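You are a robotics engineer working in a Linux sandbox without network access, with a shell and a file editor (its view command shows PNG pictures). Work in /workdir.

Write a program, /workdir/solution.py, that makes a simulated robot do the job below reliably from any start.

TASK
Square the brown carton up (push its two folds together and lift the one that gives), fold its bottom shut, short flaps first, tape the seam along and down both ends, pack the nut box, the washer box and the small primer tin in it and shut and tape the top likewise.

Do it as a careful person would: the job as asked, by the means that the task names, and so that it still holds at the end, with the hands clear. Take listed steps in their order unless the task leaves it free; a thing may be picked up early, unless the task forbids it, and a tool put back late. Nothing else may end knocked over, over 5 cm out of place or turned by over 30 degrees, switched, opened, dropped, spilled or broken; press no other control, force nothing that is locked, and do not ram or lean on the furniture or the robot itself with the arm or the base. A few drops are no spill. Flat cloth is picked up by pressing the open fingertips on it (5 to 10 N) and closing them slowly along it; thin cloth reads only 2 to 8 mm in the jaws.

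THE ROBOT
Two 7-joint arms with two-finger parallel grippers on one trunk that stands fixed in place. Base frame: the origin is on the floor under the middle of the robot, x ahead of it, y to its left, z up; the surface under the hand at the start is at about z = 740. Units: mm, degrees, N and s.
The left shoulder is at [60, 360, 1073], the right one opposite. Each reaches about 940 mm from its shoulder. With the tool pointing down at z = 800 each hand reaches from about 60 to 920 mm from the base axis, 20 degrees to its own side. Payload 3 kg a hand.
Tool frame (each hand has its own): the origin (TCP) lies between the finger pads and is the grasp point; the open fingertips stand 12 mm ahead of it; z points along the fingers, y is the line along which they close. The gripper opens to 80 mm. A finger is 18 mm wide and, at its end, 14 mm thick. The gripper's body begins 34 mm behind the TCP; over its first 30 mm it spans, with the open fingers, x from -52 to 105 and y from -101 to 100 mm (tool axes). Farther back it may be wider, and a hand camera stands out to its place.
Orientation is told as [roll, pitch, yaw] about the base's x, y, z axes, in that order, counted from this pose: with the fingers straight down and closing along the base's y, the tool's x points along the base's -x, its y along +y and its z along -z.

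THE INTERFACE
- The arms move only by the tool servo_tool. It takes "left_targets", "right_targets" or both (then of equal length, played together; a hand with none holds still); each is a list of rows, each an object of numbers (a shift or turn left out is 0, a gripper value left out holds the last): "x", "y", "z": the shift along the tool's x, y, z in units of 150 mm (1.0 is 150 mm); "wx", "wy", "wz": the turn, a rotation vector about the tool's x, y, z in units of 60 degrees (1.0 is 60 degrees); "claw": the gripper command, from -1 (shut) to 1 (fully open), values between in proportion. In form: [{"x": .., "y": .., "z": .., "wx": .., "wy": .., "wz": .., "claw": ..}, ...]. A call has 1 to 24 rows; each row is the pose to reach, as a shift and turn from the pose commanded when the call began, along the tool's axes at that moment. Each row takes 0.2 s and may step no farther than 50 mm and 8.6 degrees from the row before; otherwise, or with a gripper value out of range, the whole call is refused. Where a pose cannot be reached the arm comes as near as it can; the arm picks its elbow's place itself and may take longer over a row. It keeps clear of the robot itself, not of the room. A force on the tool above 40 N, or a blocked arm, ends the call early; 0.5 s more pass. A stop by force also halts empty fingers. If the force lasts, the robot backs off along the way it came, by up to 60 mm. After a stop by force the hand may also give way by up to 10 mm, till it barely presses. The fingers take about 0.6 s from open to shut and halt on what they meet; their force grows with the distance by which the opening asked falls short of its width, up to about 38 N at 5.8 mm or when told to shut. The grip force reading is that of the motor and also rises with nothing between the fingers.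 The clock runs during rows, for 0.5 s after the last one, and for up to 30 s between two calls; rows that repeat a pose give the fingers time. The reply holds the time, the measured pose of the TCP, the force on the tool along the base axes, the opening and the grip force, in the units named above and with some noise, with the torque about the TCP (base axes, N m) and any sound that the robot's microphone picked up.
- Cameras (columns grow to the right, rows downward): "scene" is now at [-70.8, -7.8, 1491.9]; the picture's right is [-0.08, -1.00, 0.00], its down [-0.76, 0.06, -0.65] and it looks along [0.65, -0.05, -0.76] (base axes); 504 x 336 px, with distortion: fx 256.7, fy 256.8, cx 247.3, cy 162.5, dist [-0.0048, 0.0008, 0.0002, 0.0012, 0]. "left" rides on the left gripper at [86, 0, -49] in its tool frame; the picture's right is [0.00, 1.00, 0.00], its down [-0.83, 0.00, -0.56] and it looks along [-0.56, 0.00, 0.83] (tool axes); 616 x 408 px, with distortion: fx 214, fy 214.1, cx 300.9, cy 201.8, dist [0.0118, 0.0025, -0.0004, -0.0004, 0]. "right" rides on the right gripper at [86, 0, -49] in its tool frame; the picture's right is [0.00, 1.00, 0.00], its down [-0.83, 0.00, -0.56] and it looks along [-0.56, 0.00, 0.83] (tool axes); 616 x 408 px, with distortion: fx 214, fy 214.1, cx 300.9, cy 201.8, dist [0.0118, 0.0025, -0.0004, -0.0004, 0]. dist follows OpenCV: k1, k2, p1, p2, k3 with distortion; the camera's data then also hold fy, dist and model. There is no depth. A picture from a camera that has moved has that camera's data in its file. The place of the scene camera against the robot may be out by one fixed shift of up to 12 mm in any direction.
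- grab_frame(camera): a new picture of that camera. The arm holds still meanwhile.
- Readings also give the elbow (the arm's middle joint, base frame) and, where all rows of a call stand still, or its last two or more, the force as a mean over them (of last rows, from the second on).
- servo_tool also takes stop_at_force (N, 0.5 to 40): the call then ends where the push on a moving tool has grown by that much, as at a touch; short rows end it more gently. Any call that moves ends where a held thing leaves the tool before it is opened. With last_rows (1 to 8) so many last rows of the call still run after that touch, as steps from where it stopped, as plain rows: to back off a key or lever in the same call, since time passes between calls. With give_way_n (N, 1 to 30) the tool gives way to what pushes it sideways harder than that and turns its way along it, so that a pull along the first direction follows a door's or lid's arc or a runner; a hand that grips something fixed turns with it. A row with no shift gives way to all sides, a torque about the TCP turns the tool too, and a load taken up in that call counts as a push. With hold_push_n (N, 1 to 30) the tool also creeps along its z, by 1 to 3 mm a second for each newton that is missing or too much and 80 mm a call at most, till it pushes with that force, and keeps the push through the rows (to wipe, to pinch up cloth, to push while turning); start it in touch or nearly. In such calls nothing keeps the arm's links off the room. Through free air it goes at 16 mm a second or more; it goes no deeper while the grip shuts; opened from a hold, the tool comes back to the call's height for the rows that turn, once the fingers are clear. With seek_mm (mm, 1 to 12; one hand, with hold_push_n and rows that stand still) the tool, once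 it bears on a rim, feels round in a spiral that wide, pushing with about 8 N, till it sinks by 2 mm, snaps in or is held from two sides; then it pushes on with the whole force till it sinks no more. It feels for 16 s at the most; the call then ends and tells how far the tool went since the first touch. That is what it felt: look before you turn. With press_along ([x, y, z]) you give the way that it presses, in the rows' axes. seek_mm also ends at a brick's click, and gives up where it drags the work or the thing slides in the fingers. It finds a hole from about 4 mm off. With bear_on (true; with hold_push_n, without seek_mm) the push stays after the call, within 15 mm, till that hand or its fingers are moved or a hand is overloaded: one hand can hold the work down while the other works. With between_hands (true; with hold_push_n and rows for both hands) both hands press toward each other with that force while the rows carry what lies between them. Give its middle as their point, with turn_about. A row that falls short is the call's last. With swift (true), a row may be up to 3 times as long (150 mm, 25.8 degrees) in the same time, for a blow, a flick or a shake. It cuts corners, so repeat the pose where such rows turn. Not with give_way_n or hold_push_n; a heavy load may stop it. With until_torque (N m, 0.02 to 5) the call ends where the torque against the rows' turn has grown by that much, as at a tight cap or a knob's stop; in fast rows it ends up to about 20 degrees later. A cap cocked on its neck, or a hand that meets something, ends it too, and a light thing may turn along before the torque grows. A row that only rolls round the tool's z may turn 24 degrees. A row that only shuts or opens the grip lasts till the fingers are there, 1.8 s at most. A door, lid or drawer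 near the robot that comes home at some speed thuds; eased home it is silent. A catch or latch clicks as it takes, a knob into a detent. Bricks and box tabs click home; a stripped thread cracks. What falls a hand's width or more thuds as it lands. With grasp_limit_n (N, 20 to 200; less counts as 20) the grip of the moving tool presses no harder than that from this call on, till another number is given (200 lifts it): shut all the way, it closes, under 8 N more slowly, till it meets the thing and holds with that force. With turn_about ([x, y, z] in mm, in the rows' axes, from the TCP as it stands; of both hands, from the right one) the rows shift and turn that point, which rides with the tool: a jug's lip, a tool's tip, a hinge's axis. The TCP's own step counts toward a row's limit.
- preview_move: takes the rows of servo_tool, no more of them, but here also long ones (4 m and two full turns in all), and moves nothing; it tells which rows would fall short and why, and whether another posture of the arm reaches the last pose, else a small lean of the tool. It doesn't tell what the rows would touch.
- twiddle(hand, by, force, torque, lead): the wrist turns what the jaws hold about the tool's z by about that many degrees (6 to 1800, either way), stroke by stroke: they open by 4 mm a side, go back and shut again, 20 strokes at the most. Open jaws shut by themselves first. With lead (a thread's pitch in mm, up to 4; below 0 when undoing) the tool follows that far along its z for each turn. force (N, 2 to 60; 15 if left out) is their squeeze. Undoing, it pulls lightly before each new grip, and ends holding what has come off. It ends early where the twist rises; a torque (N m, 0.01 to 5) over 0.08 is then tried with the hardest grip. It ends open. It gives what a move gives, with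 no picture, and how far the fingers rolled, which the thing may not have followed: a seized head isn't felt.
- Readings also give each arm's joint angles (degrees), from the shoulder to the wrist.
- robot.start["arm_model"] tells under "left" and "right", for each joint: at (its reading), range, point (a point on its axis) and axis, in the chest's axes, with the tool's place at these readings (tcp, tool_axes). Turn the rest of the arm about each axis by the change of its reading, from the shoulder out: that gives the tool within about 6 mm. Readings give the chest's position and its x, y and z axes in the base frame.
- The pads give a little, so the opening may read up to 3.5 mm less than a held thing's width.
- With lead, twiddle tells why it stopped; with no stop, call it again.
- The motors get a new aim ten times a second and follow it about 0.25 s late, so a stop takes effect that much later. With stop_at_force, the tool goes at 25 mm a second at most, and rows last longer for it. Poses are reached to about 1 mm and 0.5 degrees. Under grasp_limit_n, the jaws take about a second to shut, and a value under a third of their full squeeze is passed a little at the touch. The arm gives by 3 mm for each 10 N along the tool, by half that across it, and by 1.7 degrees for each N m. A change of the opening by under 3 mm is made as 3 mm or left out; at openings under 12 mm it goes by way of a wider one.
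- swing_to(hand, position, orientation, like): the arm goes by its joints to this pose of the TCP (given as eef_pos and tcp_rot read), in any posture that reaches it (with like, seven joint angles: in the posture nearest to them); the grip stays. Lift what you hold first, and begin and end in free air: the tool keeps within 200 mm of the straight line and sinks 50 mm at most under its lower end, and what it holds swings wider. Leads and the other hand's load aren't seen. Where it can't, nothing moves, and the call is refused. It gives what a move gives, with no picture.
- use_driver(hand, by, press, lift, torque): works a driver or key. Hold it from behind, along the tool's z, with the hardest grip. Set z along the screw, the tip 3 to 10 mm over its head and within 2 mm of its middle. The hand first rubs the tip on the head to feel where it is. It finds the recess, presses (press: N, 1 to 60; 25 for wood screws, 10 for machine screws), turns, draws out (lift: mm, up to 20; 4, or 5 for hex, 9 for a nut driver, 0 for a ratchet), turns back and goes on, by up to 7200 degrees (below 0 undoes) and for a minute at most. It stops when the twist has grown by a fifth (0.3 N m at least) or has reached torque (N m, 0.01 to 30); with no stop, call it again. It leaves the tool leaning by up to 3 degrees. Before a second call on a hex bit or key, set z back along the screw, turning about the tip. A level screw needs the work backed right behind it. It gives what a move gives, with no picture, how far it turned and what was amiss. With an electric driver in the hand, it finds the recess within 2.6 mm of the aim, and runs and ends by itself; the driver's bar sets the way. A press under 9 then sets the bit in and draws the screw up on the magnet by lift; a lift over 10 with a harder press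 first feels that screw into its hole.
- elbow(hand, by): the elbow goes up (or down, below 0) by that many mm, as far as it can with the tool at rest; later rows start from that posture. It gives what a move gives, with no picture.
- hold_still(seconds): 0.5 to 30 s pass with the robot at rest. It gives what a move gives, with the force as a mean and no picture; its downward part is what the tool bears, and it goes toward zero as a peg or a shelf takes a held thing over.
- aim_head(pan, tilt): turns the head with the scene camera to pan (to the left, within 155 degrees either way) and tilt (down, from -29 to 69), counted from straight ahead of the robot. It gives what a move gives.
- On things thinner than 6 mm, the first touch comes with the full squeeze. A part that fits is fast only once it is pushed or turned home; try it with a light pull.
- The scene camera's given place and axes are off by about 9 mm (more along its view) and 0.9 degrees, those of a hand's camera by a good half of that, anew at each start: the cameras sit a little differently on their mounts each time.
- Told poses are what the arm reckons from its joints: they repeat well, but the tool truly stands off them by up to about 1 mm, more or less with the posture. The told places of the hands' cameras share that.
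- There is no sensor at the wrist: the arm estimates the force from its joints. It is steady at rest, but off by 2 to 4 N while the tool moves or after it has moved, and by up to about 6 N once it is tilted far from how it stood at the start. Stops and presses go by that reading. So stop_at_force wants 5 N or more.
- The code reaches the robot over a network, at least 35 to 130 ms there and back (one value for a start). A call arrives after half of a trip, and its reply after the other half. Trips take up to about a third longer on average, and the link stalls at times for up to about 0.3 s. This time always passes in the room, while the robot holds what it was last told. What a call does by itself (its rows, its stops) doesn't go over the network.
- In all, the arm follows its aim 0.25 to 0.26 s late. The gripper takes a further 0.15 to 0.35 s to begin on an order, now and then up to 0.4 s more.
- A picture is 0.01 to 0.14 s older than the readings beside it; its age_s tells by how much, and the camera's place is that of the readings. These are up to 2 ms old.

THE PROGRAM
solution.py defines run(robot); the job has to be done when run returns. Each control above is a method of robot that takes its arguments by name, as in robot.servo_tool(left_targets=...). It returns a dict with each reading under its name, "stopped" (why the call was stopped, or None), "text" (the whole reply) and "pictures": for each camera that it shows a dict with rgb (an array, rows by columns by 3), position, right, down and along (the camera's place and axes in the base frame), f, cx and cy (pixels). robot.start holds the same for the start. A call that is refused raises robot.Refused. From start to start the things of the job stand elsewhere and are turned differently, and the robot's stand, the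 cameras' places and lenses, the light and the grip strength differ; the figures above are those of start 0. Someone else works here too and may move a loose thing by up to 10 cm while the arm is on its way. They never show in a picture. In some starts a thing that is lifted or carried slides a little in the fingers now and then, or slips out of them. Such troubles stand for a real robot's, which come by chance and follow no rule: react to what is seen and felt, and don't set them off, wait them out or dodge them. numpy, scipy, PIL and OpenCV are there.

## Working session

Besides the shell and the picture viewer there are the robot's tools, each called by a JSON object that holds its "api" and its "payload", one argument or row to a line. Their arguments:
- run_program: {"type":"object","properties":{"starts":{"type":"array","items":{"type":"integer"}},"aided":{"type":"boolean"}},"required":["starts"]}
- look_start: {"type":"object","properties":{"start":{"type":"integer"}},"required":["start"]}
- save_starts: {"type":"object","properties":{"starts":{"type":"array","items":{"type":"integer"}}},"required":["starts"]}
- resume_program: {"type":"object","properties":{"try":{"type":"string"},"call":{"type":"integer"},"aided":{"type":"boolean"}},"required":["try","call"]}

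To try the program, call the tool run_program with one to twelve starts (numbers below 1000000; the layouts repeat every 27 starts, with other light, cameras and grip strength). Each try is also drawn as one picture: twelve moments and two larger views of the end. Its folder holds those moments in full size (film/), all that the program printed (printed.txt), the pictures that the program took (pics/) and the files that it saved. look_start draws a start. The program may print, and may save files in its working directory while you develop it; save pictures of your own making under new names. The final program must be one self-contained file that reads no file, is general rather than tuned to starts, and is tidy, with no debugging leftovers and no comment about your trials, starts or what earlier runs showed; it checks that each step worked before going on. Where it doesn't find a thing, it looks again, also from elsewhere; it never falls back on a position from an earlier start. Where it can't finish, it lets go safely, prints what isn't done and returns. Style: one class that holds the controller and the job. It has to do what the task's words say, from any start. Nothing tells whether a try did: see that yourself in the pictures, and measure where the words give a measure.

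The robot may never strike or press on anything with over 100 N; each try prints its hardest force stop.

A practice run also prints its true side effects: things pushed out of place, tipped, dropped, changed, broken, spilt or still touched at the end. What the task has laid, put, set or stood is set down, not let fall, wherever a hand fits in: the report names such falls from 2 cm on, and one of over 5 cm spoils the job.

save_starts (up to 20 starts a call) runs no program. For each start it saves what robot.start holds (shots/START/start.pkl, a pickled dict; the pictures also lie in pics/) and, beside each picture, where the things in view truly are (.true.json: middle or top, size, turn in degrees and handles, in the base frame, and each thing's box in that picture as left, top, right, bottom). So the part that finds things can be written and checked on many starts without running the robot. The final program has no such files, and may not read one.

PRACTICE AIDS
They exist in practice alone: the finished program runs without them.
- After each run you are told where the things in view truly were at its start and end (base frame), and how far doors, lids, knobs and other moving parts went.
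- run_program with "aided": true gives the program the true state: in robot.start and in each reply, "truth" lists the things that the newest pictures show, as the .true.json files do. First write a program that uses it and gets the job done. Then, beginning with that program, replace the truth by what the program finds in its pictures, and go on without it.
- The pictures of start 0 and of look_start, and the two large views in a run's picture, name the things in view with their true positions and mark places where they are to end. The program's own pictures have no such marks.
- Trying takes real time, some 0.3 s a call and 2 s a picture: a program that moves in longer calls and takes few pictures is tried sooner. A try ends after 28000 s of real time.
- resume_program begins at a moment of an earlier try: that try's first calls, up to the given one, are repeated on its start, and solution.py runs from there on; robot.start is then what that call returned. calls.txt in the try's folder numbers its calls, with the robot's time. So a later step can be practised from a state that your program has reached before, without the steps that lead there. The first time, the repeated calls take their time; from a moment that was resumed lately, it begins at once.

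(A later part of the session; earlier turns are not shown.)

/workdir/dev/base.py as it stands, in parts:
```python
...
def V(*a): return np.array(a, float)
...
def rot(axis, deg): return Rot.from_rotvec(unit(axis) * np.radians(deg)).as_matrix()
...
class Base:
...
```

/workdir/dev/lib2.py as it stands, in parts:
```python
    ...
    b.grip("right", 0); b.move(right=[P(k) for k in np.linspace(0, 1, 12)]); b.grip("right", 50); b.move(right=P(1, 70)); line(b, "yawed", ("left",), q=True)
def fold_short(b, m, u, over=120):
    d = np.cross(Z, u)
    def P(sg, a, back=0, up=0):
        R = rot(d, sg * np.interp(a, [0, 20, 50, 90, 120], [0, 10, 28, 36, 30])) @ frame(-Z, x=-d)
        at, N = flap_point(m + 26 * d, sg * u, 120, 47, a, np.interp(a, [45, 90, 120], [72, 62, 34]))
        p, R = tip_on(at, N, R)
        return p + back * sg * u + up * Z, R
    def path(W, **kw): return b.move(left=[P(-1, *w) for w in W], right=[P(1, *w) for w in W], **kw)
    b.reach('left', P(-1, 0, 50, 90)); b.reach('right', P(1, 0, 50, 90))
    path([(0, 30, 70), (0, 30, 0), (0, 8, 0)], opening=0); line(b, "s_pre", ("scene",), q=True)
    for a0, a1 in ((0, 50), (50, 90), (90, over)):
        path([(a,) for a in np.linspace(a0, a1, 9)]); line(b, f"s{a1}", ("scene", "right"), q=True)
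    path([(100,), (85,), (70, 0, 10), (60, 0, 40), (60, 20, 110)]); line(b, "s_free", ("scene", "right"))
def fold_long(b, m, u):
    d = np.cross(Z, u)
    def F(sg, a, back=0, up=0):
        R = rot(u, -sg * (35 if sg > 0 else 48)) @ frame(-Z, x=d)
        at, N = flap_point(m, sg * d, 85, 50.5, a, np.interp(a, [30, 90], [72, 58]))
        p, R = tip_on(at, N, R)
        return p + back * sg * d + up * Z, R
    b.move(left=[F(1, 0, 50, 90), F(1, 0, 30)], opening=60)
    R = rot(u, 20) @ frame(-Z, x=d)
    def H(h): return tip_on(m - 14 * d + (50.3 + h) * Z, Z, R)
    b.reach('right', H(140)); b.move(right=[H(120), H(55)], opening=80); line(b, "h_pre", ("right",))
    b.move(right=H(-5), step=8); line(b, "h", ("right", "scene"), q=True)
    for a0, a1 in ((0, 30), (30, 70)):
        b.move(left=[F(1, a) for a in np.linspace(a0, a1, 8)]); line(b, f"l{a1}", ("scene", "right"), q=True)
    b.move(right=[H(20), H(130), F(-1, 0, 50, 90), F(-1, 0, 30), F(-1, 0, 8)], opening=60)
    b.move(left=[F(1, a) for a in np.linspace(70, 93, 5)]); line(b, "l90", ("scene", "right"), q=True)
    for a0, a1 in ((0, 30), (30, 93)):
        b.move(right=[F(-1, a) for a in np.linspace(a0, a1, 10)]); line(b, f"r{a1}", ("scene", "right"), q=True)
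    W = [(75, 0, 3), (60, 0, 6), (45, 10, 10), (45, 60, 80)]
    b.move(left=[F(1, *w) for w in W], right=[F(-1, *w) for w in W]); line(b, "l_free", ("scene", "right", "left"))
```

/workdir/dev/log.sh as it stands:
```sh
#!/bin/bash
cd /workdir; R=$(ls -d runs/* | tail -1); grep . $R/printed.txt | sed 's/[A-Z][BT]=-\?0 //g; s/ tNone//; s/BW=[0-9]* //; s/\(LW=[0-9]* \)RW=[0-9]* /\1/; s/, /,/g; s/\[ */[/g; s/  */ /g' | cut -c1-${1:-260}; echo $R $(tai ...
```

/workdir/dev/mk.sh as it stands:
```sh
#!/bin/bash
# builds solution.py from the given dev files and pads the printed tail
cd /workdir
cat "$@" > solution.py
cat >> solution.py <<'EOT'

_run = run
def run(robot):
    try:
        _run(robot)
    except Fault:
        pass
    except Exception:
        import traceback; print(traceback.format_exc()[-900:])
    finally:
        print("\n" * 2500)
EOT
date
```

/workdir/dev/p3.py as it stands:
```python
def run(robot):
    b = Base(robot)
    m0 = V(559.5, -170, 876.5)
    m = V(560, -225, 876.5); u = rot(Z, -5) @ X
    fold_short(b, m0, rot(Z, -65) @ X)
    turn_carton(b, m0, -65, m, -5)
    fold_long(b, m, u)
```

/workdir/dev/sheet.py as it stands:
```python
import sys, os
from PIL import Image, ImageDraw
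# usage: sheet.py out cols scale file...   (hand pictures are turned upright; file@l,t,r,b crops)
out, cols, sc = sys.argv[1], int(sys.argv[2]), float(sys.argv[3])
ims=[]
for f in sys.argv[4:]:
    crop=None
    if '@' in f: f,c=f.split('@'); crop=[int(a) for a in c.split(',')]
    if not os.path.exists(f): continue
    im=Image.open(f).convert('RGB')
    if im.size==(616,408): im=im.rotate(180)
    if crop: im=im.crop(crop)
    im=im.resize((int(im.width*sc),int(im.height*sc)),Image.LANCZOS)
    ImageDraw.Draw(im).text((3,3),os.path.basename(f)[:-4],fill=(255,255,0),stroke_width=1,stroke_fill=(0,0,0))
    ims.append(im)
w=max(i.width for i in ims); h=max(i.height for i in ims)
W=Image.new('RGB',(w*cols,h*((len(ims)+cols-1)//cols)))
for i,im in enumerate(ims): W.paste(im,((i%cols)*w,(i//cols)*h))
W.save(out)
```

{"api": "resume_program", "payload": {
  "try": "017_start6",
  "call": 28,
  "aided": true
}}

```text
start 6: the program ran to its end; ended at 58 s after 17 calls; force stops 1, the hardest at 40 N; side effects: parcel left bottom is still touched; parcel right bottom is still touched; picture: runs/023_start6/film.png
truly, at the start (base frame, mm): brown carton middle [597.0, -196.0, 742.0], turned -75.0 degrees; nut box middle [475.0, 95.0, 759.0], turned -86.0 degrees; brown carton inside top [554.0, -207.0, 828.0], turned -75.0 degrees; washer box middle [745.0, 122.0, 756.0], turned 1.0 degrees; small primer tin middle [546.0, 265.0, 760.0], turned 28.0 degrees; brown carton back bottom flap middle [550.0, -384.0, 752.0], turned to 0.0 degrees (shut 90.0, open 0.0); brown carton back wall middle [641.0, -360.0, 752.0], turned to 178.0 degrees (shut 90.0, open 0.0); brown carton front bottom flap middle [507.0, -220.0, 742.0], turned to 0.0 degrees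 (shut 90.0, open 0.0); brown carton back top flap middle [732.0, -336.0, 752.0], turned to 0.0 degrees (shut 90.0, open 0.0); brown carton left bottom flap middle [501.0, -185.0, 749.0], turned to 0.0 degrees (shut 90.0, open 0.0); brown carton left wall middle [588.0, -162.0, 749.0], turned to 2.0 degrees (shut 90.0, open 0.0); red tape gun middle [599.0, -646.0, 769.0], turned 1.0 degrees; brown carton front top flap middle [688.0, -171.0, 742.0], turned to 0.0 degrees (shut 90.0, open 0.0); brown carton left top flap middle [675.0, -139.0, 749.0], turned to 0.0 degrees (shut 90.0, open 0.0)
truly, at the end (base frame, mm): brown carton middle [482.0, -204.0, 876.0], turned -65.0 degrees; nut box middle [475.0, 95.0, 759.0], turned -86.0 degrees; brown carton inside top [560.0, -168.0, 921.0], turned -65.0 degrees; washer box middle [745.0, 122.0, 756.0], turned 1.0 degrees; small primer tin middle [546.0, 265.0, 760.0], turned 28.0 degrees; brown carton left bottom flap middle [528.0, -100.0, 924.0], turned to 88.3 degrees (shut 90.0, open 0.0); brown carton right bottom flap middle [596.0, -242.0, 926.0], turned to 86.6 degrees (shut 90.0, open 0.0); brown carton back bottom flap middle [642.0, -137.0, 970.0], turned to 0.0 degrees (shut 90.0, open 0.0); brown carton left wall middle [511.0, -60.0, 876.0], turned to 88.0 degrees (shut 90.0, open 0.0); brown carton right wall middle [612.0, -281.0, 876.0], turned to 88.0 degrees (shut 90.0, open 0.0); brown carton back wall middle [642.0, -137.0, 876.0], turned to 92.0 degrees (shut 90.0, open 0.0); brown carton front bottom flap middle [482.0, -204.0, 970.0], turned to 0.0 degrees (shut 90.0, open 0.0); brown carton left top flap middle [511.0, -60.0, 787.0], turned to 0.0 degrees (shut 90.0, open 0.0); brown carton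 right top flap middle [612.0, -281.0, 787.0], turned to 0.0 degrees (shut 90.0, open 0.0); brown carton back top flap middle [641.0, -137.0, 783.0], turned to 0.5 degrees (shut 90.0, open 0.0); brown carton front top flap middle [482.0, -204.0, 783.0], turned to 0.9 degrees (shut 90.0, open 0.0)
truly, parts that move: brown carton back bottom flap turns from 90 (shut) to 0 (open) degrees: 0 at the start, 0 to 0 on the way, 0 at the end; brown carton back wall turns from 90 (shut) to 0 (open) degrees: 178 at the start, 90.7 to 178 on the way, 92 at the end; brown carton front bottom flap turns from 90 (shut) to 0 (open) degrees: 0 at the start, 0 to 0.1 on the way, 0 at the end; brown carton back top flap turns from 90 (shut) to 0 (open) degrees: 0 at the start, 0 to 0.5 on the way, 0.5 at the end; brown carton left bottom flap turns from 90 (shut) to 0 (open) degrees: 0 at the start, 0 to 111.3 on the way, 88.3 at the end; brown carton left wall turns from 90 (shut) to 0 (open) degrees: 2 at the start, 2 to 89.3 on the way, 88 at the end; brown carton front top flap turns from 90 (shut) to 0 (open) degrees: 0 at the start, 0 to 1.4 on the way, 0.9 at the end; brown carton left top flap turns from 90 (shut) to 0 (open) degrees: 0 at the start, 0 to 0 on the way, 0 at the end
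```

```bash
cd /workdir; dev/log.sh 230
```

```text
[49] s_pre FL[-1.3 0.4 -1.1] FR[-0.1 1.5 -0.3] qL[28,13,12,111,-4,56,68] qR[4,11,3,114,-1,55,-17]
 TRUE s_pre: LW=89 | carton:[480,-205,876] y-65.0 t90 inside:[558,-168,921] y-65.0
[52] s50 FL[-0.5 0.6 3. ] FR[2.6 0. 3.4] qL[22,17,21,121,16,18,51] qR[-2,16,8,112,27,65,-34]
 TRUE s50: LB=47 RB=47 FT=1 LW=89 | carton:[480,-205,876] y-66.0 t90 inside:[559,-169,921] y-66.0
[54] s90 FL[1. 1.6 4.2] FR[1.6 0.2 3.4] qL[16,27,30,118,23,5,42] qR[-3,19,10,113,35,65,-38]
 TRUE s90: LB=86 RB=85 FT=1 LW=89 | carton:[481,-207,876] y-65.0 t90 inside:[560,-170,921] y-65.0
[56] s120 FL[5.4 -5.7 3.1] FR[-2.5 9.2 2.4] qL[21,24,23,121,19,9,46] qR[-2,20,8,114,30,61,-38]
 TRUE s120: LB=111 RB=108 FT=1 LW=89 | carton:[481,-206,876] y-65.0 t90 inside:[560,-170,921] y-65.0
[57.9] FAULT
 l p[558.7 -105.4 945.8] e[10.7 -21.6 18.7] r[-34.5 -0.5 25.1] F[-1.6 5.2 2.1] T[-0.74,-0.11,-0.05] o0.0 g0.0 q[19,26,26,118,21,7,44]
 r p[607.8 -211.5 947. ] e[-10.3 22.7 19.9] r[34.4 0.1 24.7] F[1.8 -0.7 0.4] T[-0.1,0.04,-0.02] o0.0 g23.8 q[-3,19,9,114,33,64,-37]
 STOPPED stopped in row 3 (left hand): the force on the tool passed its limit at 40 N (the readings are from after the 
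 stops so far: 3,the hardest at 59 N
 TRUE fault: LB=88 RB=87 FT=1 LW=88 | carton:[482,-204,876] y-65.0 t90 inside:[561,-168,921] y-65.0
runs/023_start6 45 58.1 s grab_frame 06:14:16
```

```bash
cd /workdir; python3 - <<'EOF'
s=open('dev/lib2.py').read()
s=s.replace("[0, 20, 50, 90, 120], [0, 10, 28, 36, 30]","[0, 20, 50, 70, 95, 125], [0, 10, 28, 38, 38, 32]").replace("[45, 90, 120], [72, 62, 34]","[40, 60, 90, 125], [72, 58, 50, 42]").replace("over=120","over=128")
s=s.replace("(70, 0, 10), (60, 0, 40)","(70, 4, 10), (60, 8, 40)")
open('dev/lib2.py','w').write(s)
EOF
dev/mk.sh dev/base.py dev/lib2.py dev/p3.py
```

```text
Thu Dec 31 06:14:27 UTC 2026
```

{"api": "resume_program", "payload": {
  "try": "017_start6",
  "call": 28,
  "aided": true
}}

```text
start 6: the program ran to its end; ended at 88 s after 38 calls; force stops 1, the hardest at 48 N; side effects: parcel left bottom is still touched; parcel back bottom is still touched; parcel right bottom is still touched; picture: runs/024_start6/film.png
truly, at the start (base frame, mm): brown carton middle [597.0, -196.0, 742.0], turned -75.0 degrees; nut box middle [475.0, 95.0, 759.0], turned -86.0 degrees; brown carton inside top [554.0, -207.0, 828.0], turned -75.0 degrees; washer box middle [745.0, 122.0, 756.0], turned 1.0 degrees; small primer tin middle [546.0, 265.0, 760.0], turned 28.0 degrees; brown carton back bottom flap middle [550.0, -384.0, 752.0], turned to 0.0 degrees (shut 90.0, open 0.0); brown carton back wall middle [641.0, -360.0, 752.0], turned to 178.0 degrees (shut 90.0, open 0.0); brown carton front bottom flap middle [507.0, -220.0, 742.0], turned to 0.0 degrees (shut 90.0, open 0.0); brown carton back top flap middle [732.0, -336.0, 752.0], turned to 0.0 degrees (shut 90.0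, open 0.0); brown carton left bottom flap middle [501.0, -185.0, 749.0], turned to 0.0 degrees (shut 90.0, open 0.0); brown carton left wall middle [588.0, -162.0, 749.0], turned to 2.0 degrees (shut 90.0, open 0.0); red tape gun middle [599.0, -646.0, 769.0], turned 1.0 degrees; brown carton front top flap middle [688.0, -171.0, 742.0], turned to 0.0 degrees (shut 90.0, open 0.0); brown carton left top flap middle [675.0, -139.0, 749.0], turned to 0.0 degrees (shut 90.0, open 0.0)
truly, at the end (base frame, mm): brown carton middle [552.0, -357.0, 875.0], turned -5.0 degrees; nut box middle [475.0, 95.0, 759.0], turned -86.0 degrees; washer box middle [745.0, 122.0, 756.0], turned 1.0 degrees; small primer tin middle [546.0, 265.0, 760.0], turned 28.0 degrees; brown carton back bottom flap middle [574.0, -199.0, 984.0], turned to 6.1 degrees (shut 90.0, open 0.0); brown carton back wall middle [575.0, -186.0, 891.0], turned to 92.3 degrees (shut 90.0, open 0.0); brown carton left bottom flap middle [484.0, -269.0, 920.0], turned to 102.0 degrees (shut 90.0, open 0.0); brown carton right bottom flap middle [643.0, -281.0, 922.0], turned to 100.5 degrees (shut 90.0, open 0.0); brown carton front bottom flap middle [551.0, -366.0, 968.0], turned to -0.9 degrees (shut 90.0, open 0.0); brown carton left wall middle [443.0, -259.0, 883.0], turned to 87.7 degrees (shut 90.0, open 0.0); brown carton back top flap middle [576.0, -177.0, 797.0], turned to 0.6 degrees (shut 90.0, open 0.0); brown carton left top flap middle [443.0, -251.0, 793.0], turned to 0.0 degrees (shut 90.0, open 0.0); brown carton right top flap middle [686.0, -275.0, 793.0], turned to 0.4 degrees (shut 90.0, open 0.0); carton leaflet middle [875.0, -157.0, 873.0], turned -73.0 degrees; red tape gun middle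 [599.0, -646.0, 769.0], turned 1.0 degrees
truly, parts that move: brown carton back bottom flap turns from 90 (shut) to 0 (open) degrees: 0 at the start, -0.3 to 13.5 on the way, 6.1 at the end; brown carton back wall turns from 90 (shut) to 0 (open) degrees: 178 at the start, 90.7 to 178 on the way, 92.3 at the end; brown carton front bottom flap turns from 90 (shut) to 0 (open) degrees: 0 at the start, -0.9 to 0.1 on the way, -0.9 at the end; brown carton back top flap turns from 90 (shut) to 0 (open) degrees: 0 at the start, 0 to 1 on the way, 0.6 at the end; brown carton left bottom flap turns from 90 (shut) to 0 (open) degrees: 0 at the start, 0 to 120.8 on the way, 102 at the end; brown carton left wall turns from 90 (shut) to 0 (open) degrees: 2 at the start, 2 to 89.3 on the way, 87.7 at the end; brown carton front top flap turns from 90 (shut) to 0 (open) degrees: 0 at the start, 0 to 7.8 on the way, 7.2 at the end; brown carton left top flap turns from 90 (shut) to 0 (open) degrees: 0 at the start, 0 to 0 on the way, 0 at the end
```

```bash
cd /workdir; dev/log.sh 230 | tail -n +7
```

```text
[56] s128 FL[3.8 -3.8 2.5] FR[-2. 8.3 1.6] qL[20,26,25,121,24,6,41] qR[-3,22,8,113,32,61,-39]
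 TRUE s128: LB=121 RB=120 BT=1 FT=1 LW=89 | carton:[480,-207,876] y-65.0 t90 inside:[559,-170,921] y-65.0
[58] s_free FL[0.4 1.2 -1.5] FR[0.9 2.9 -0.9] 
 TRUE s_free: LB=62 RB=61 BT=1 FT=1 LW=89 | carton:[480,-207,876] y-65.0 t90 inside:[559,-170,921] y-65.0
[74] yawed FL[0.1 1.2 -2.7] FR[0.5 0.3 -0.8] qL[23,10,9,106,25,55,-76] qR[-5,-9,10,129,2,60,9]
 TRUE yawed: LB=61 RB=61 BT=1 LW=87 | carton:[552,-311,876] y-5.0 t90 inside:[560,-225,921] y-5.0
[80] h_pre FL[0.5 1.2 -2.4] FR[0.5 1.3 0. ] 
 TRUE h_pre: LB=61 RB=61 BT=1 LW=87 | carton:[552,-311,876] y-5.0 t90 inside:[560,-225,921] y-5.0
[82] h FL[0.8 1.2 -2.9] FR[0.6 1.2 3.9] qL[28,21,10,107,42,41,-88] qR[-5,5,16,136,30,38,82]
 TRUE h: FB=-1 LB=92 RB=91 BT=1 FT=1 LW=88 | carton:[557,-312,876] y-5.0 t90 inside:[565,-226,921] y-5.0
[84] l30 FL[-0.6 7.6 0.8] FR[-0.8 -2.1 4. ] qL[32,27,11,99,38,39,-81] qR[-5,4,15,136,30,38,82]
 TRUE l30: BB=13 FB=-1 LB=95 RB=93 BT=1 FT=6 LW=88 | carton:[555,-327,876] y-5.0 t87 inside:[563,-243,925] y-5.0
[87.3] FAULT
 l p[570.4 -181.8 984.9] e[4.6 -22.9 -11.1] r[0.4 -36.3 -95.4] F[-0.3 5. 2.1] T[-0.04,0.16,0.02] o59.9 g0.0 q[18,34,30,97,24,33,-73]
 r p[558.8 -249.6 933.2] e[-0.3 -14.9 -3.3] r[-0.8 21.5 -96.8] F[1. -1.2 -0.4] T[-0.14,0.18,0.0] o79.9 g0.0 q[-6,5,15,136,33,38,79]
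 STOPPED stopped in row 8 (left hand): the force on the tool passed its limit at 48 N (the readings are from after the 
 stops so far: 3,the hardest at 59 N
 TRUE fault: BB=6 FB=-1 LB=102 RB=100 BT=1 FT=7 LW=88 | carton:[552,-357,875] y-5.0 t85 inside:[560,-275,927] y-5.0
runs/024_start6 66 87.5 s grab_frame 06:15:34
```

```bash
cd /workdir; R=runs/024_start6; python3 dev/sheet.py pics/a.png 3 1 $R/s_free_r.png $R/h_pre_r.png $R/l30_r.png $R/fault_l.png $R/yawed_l.png $R/h_s.png; grep -n swing $R/calls.txt; python3 - <<'EOF'
s=open('dev/lib2.py').read()
s=s.replace("np.interp(a, [30, 90], [72, 58])","np.interp(a, [0, 30, 55, 90], [84, 62, 52, 52])").replace("H(-5), step=8","H(-11), step=8")
s=s.replace("np.linspace(70, 93, 5)","np.linspace(70, 97, 5)")
open('dev/lib2.py','w').write(s)
EOF
cat > dev/p3.py <<'EOF'
def run(robot):
    b = Base(robot)
    m = V(562, -225, 876.5); u = rot(Z, -5) @ X
    fold_long(b, m, u)
EOF
dev/mk.sh dev/base.py dev/lib2.py dev/p3.py; sed -n 48,56p $R/calls.txt
```

```text
29:29 44.6 s swing_to
30:30 47.5 s swing_to
45:45 62.3 s swing_to
46:46 65.7 s swing_to
54:54 78.6 s swing_to
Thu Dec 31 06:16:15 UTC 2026
48 68.6 s servo_tool
49 71.6 s servo_tool
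50 73.2 s servo_tool
51 74.1 s servo_tool
52 74.2 s grab_frame
53 76.0 s servo_tool
54 78.6 s swing_to
55 79.8 s servo_tool
56 79.8 s grab_frame
```

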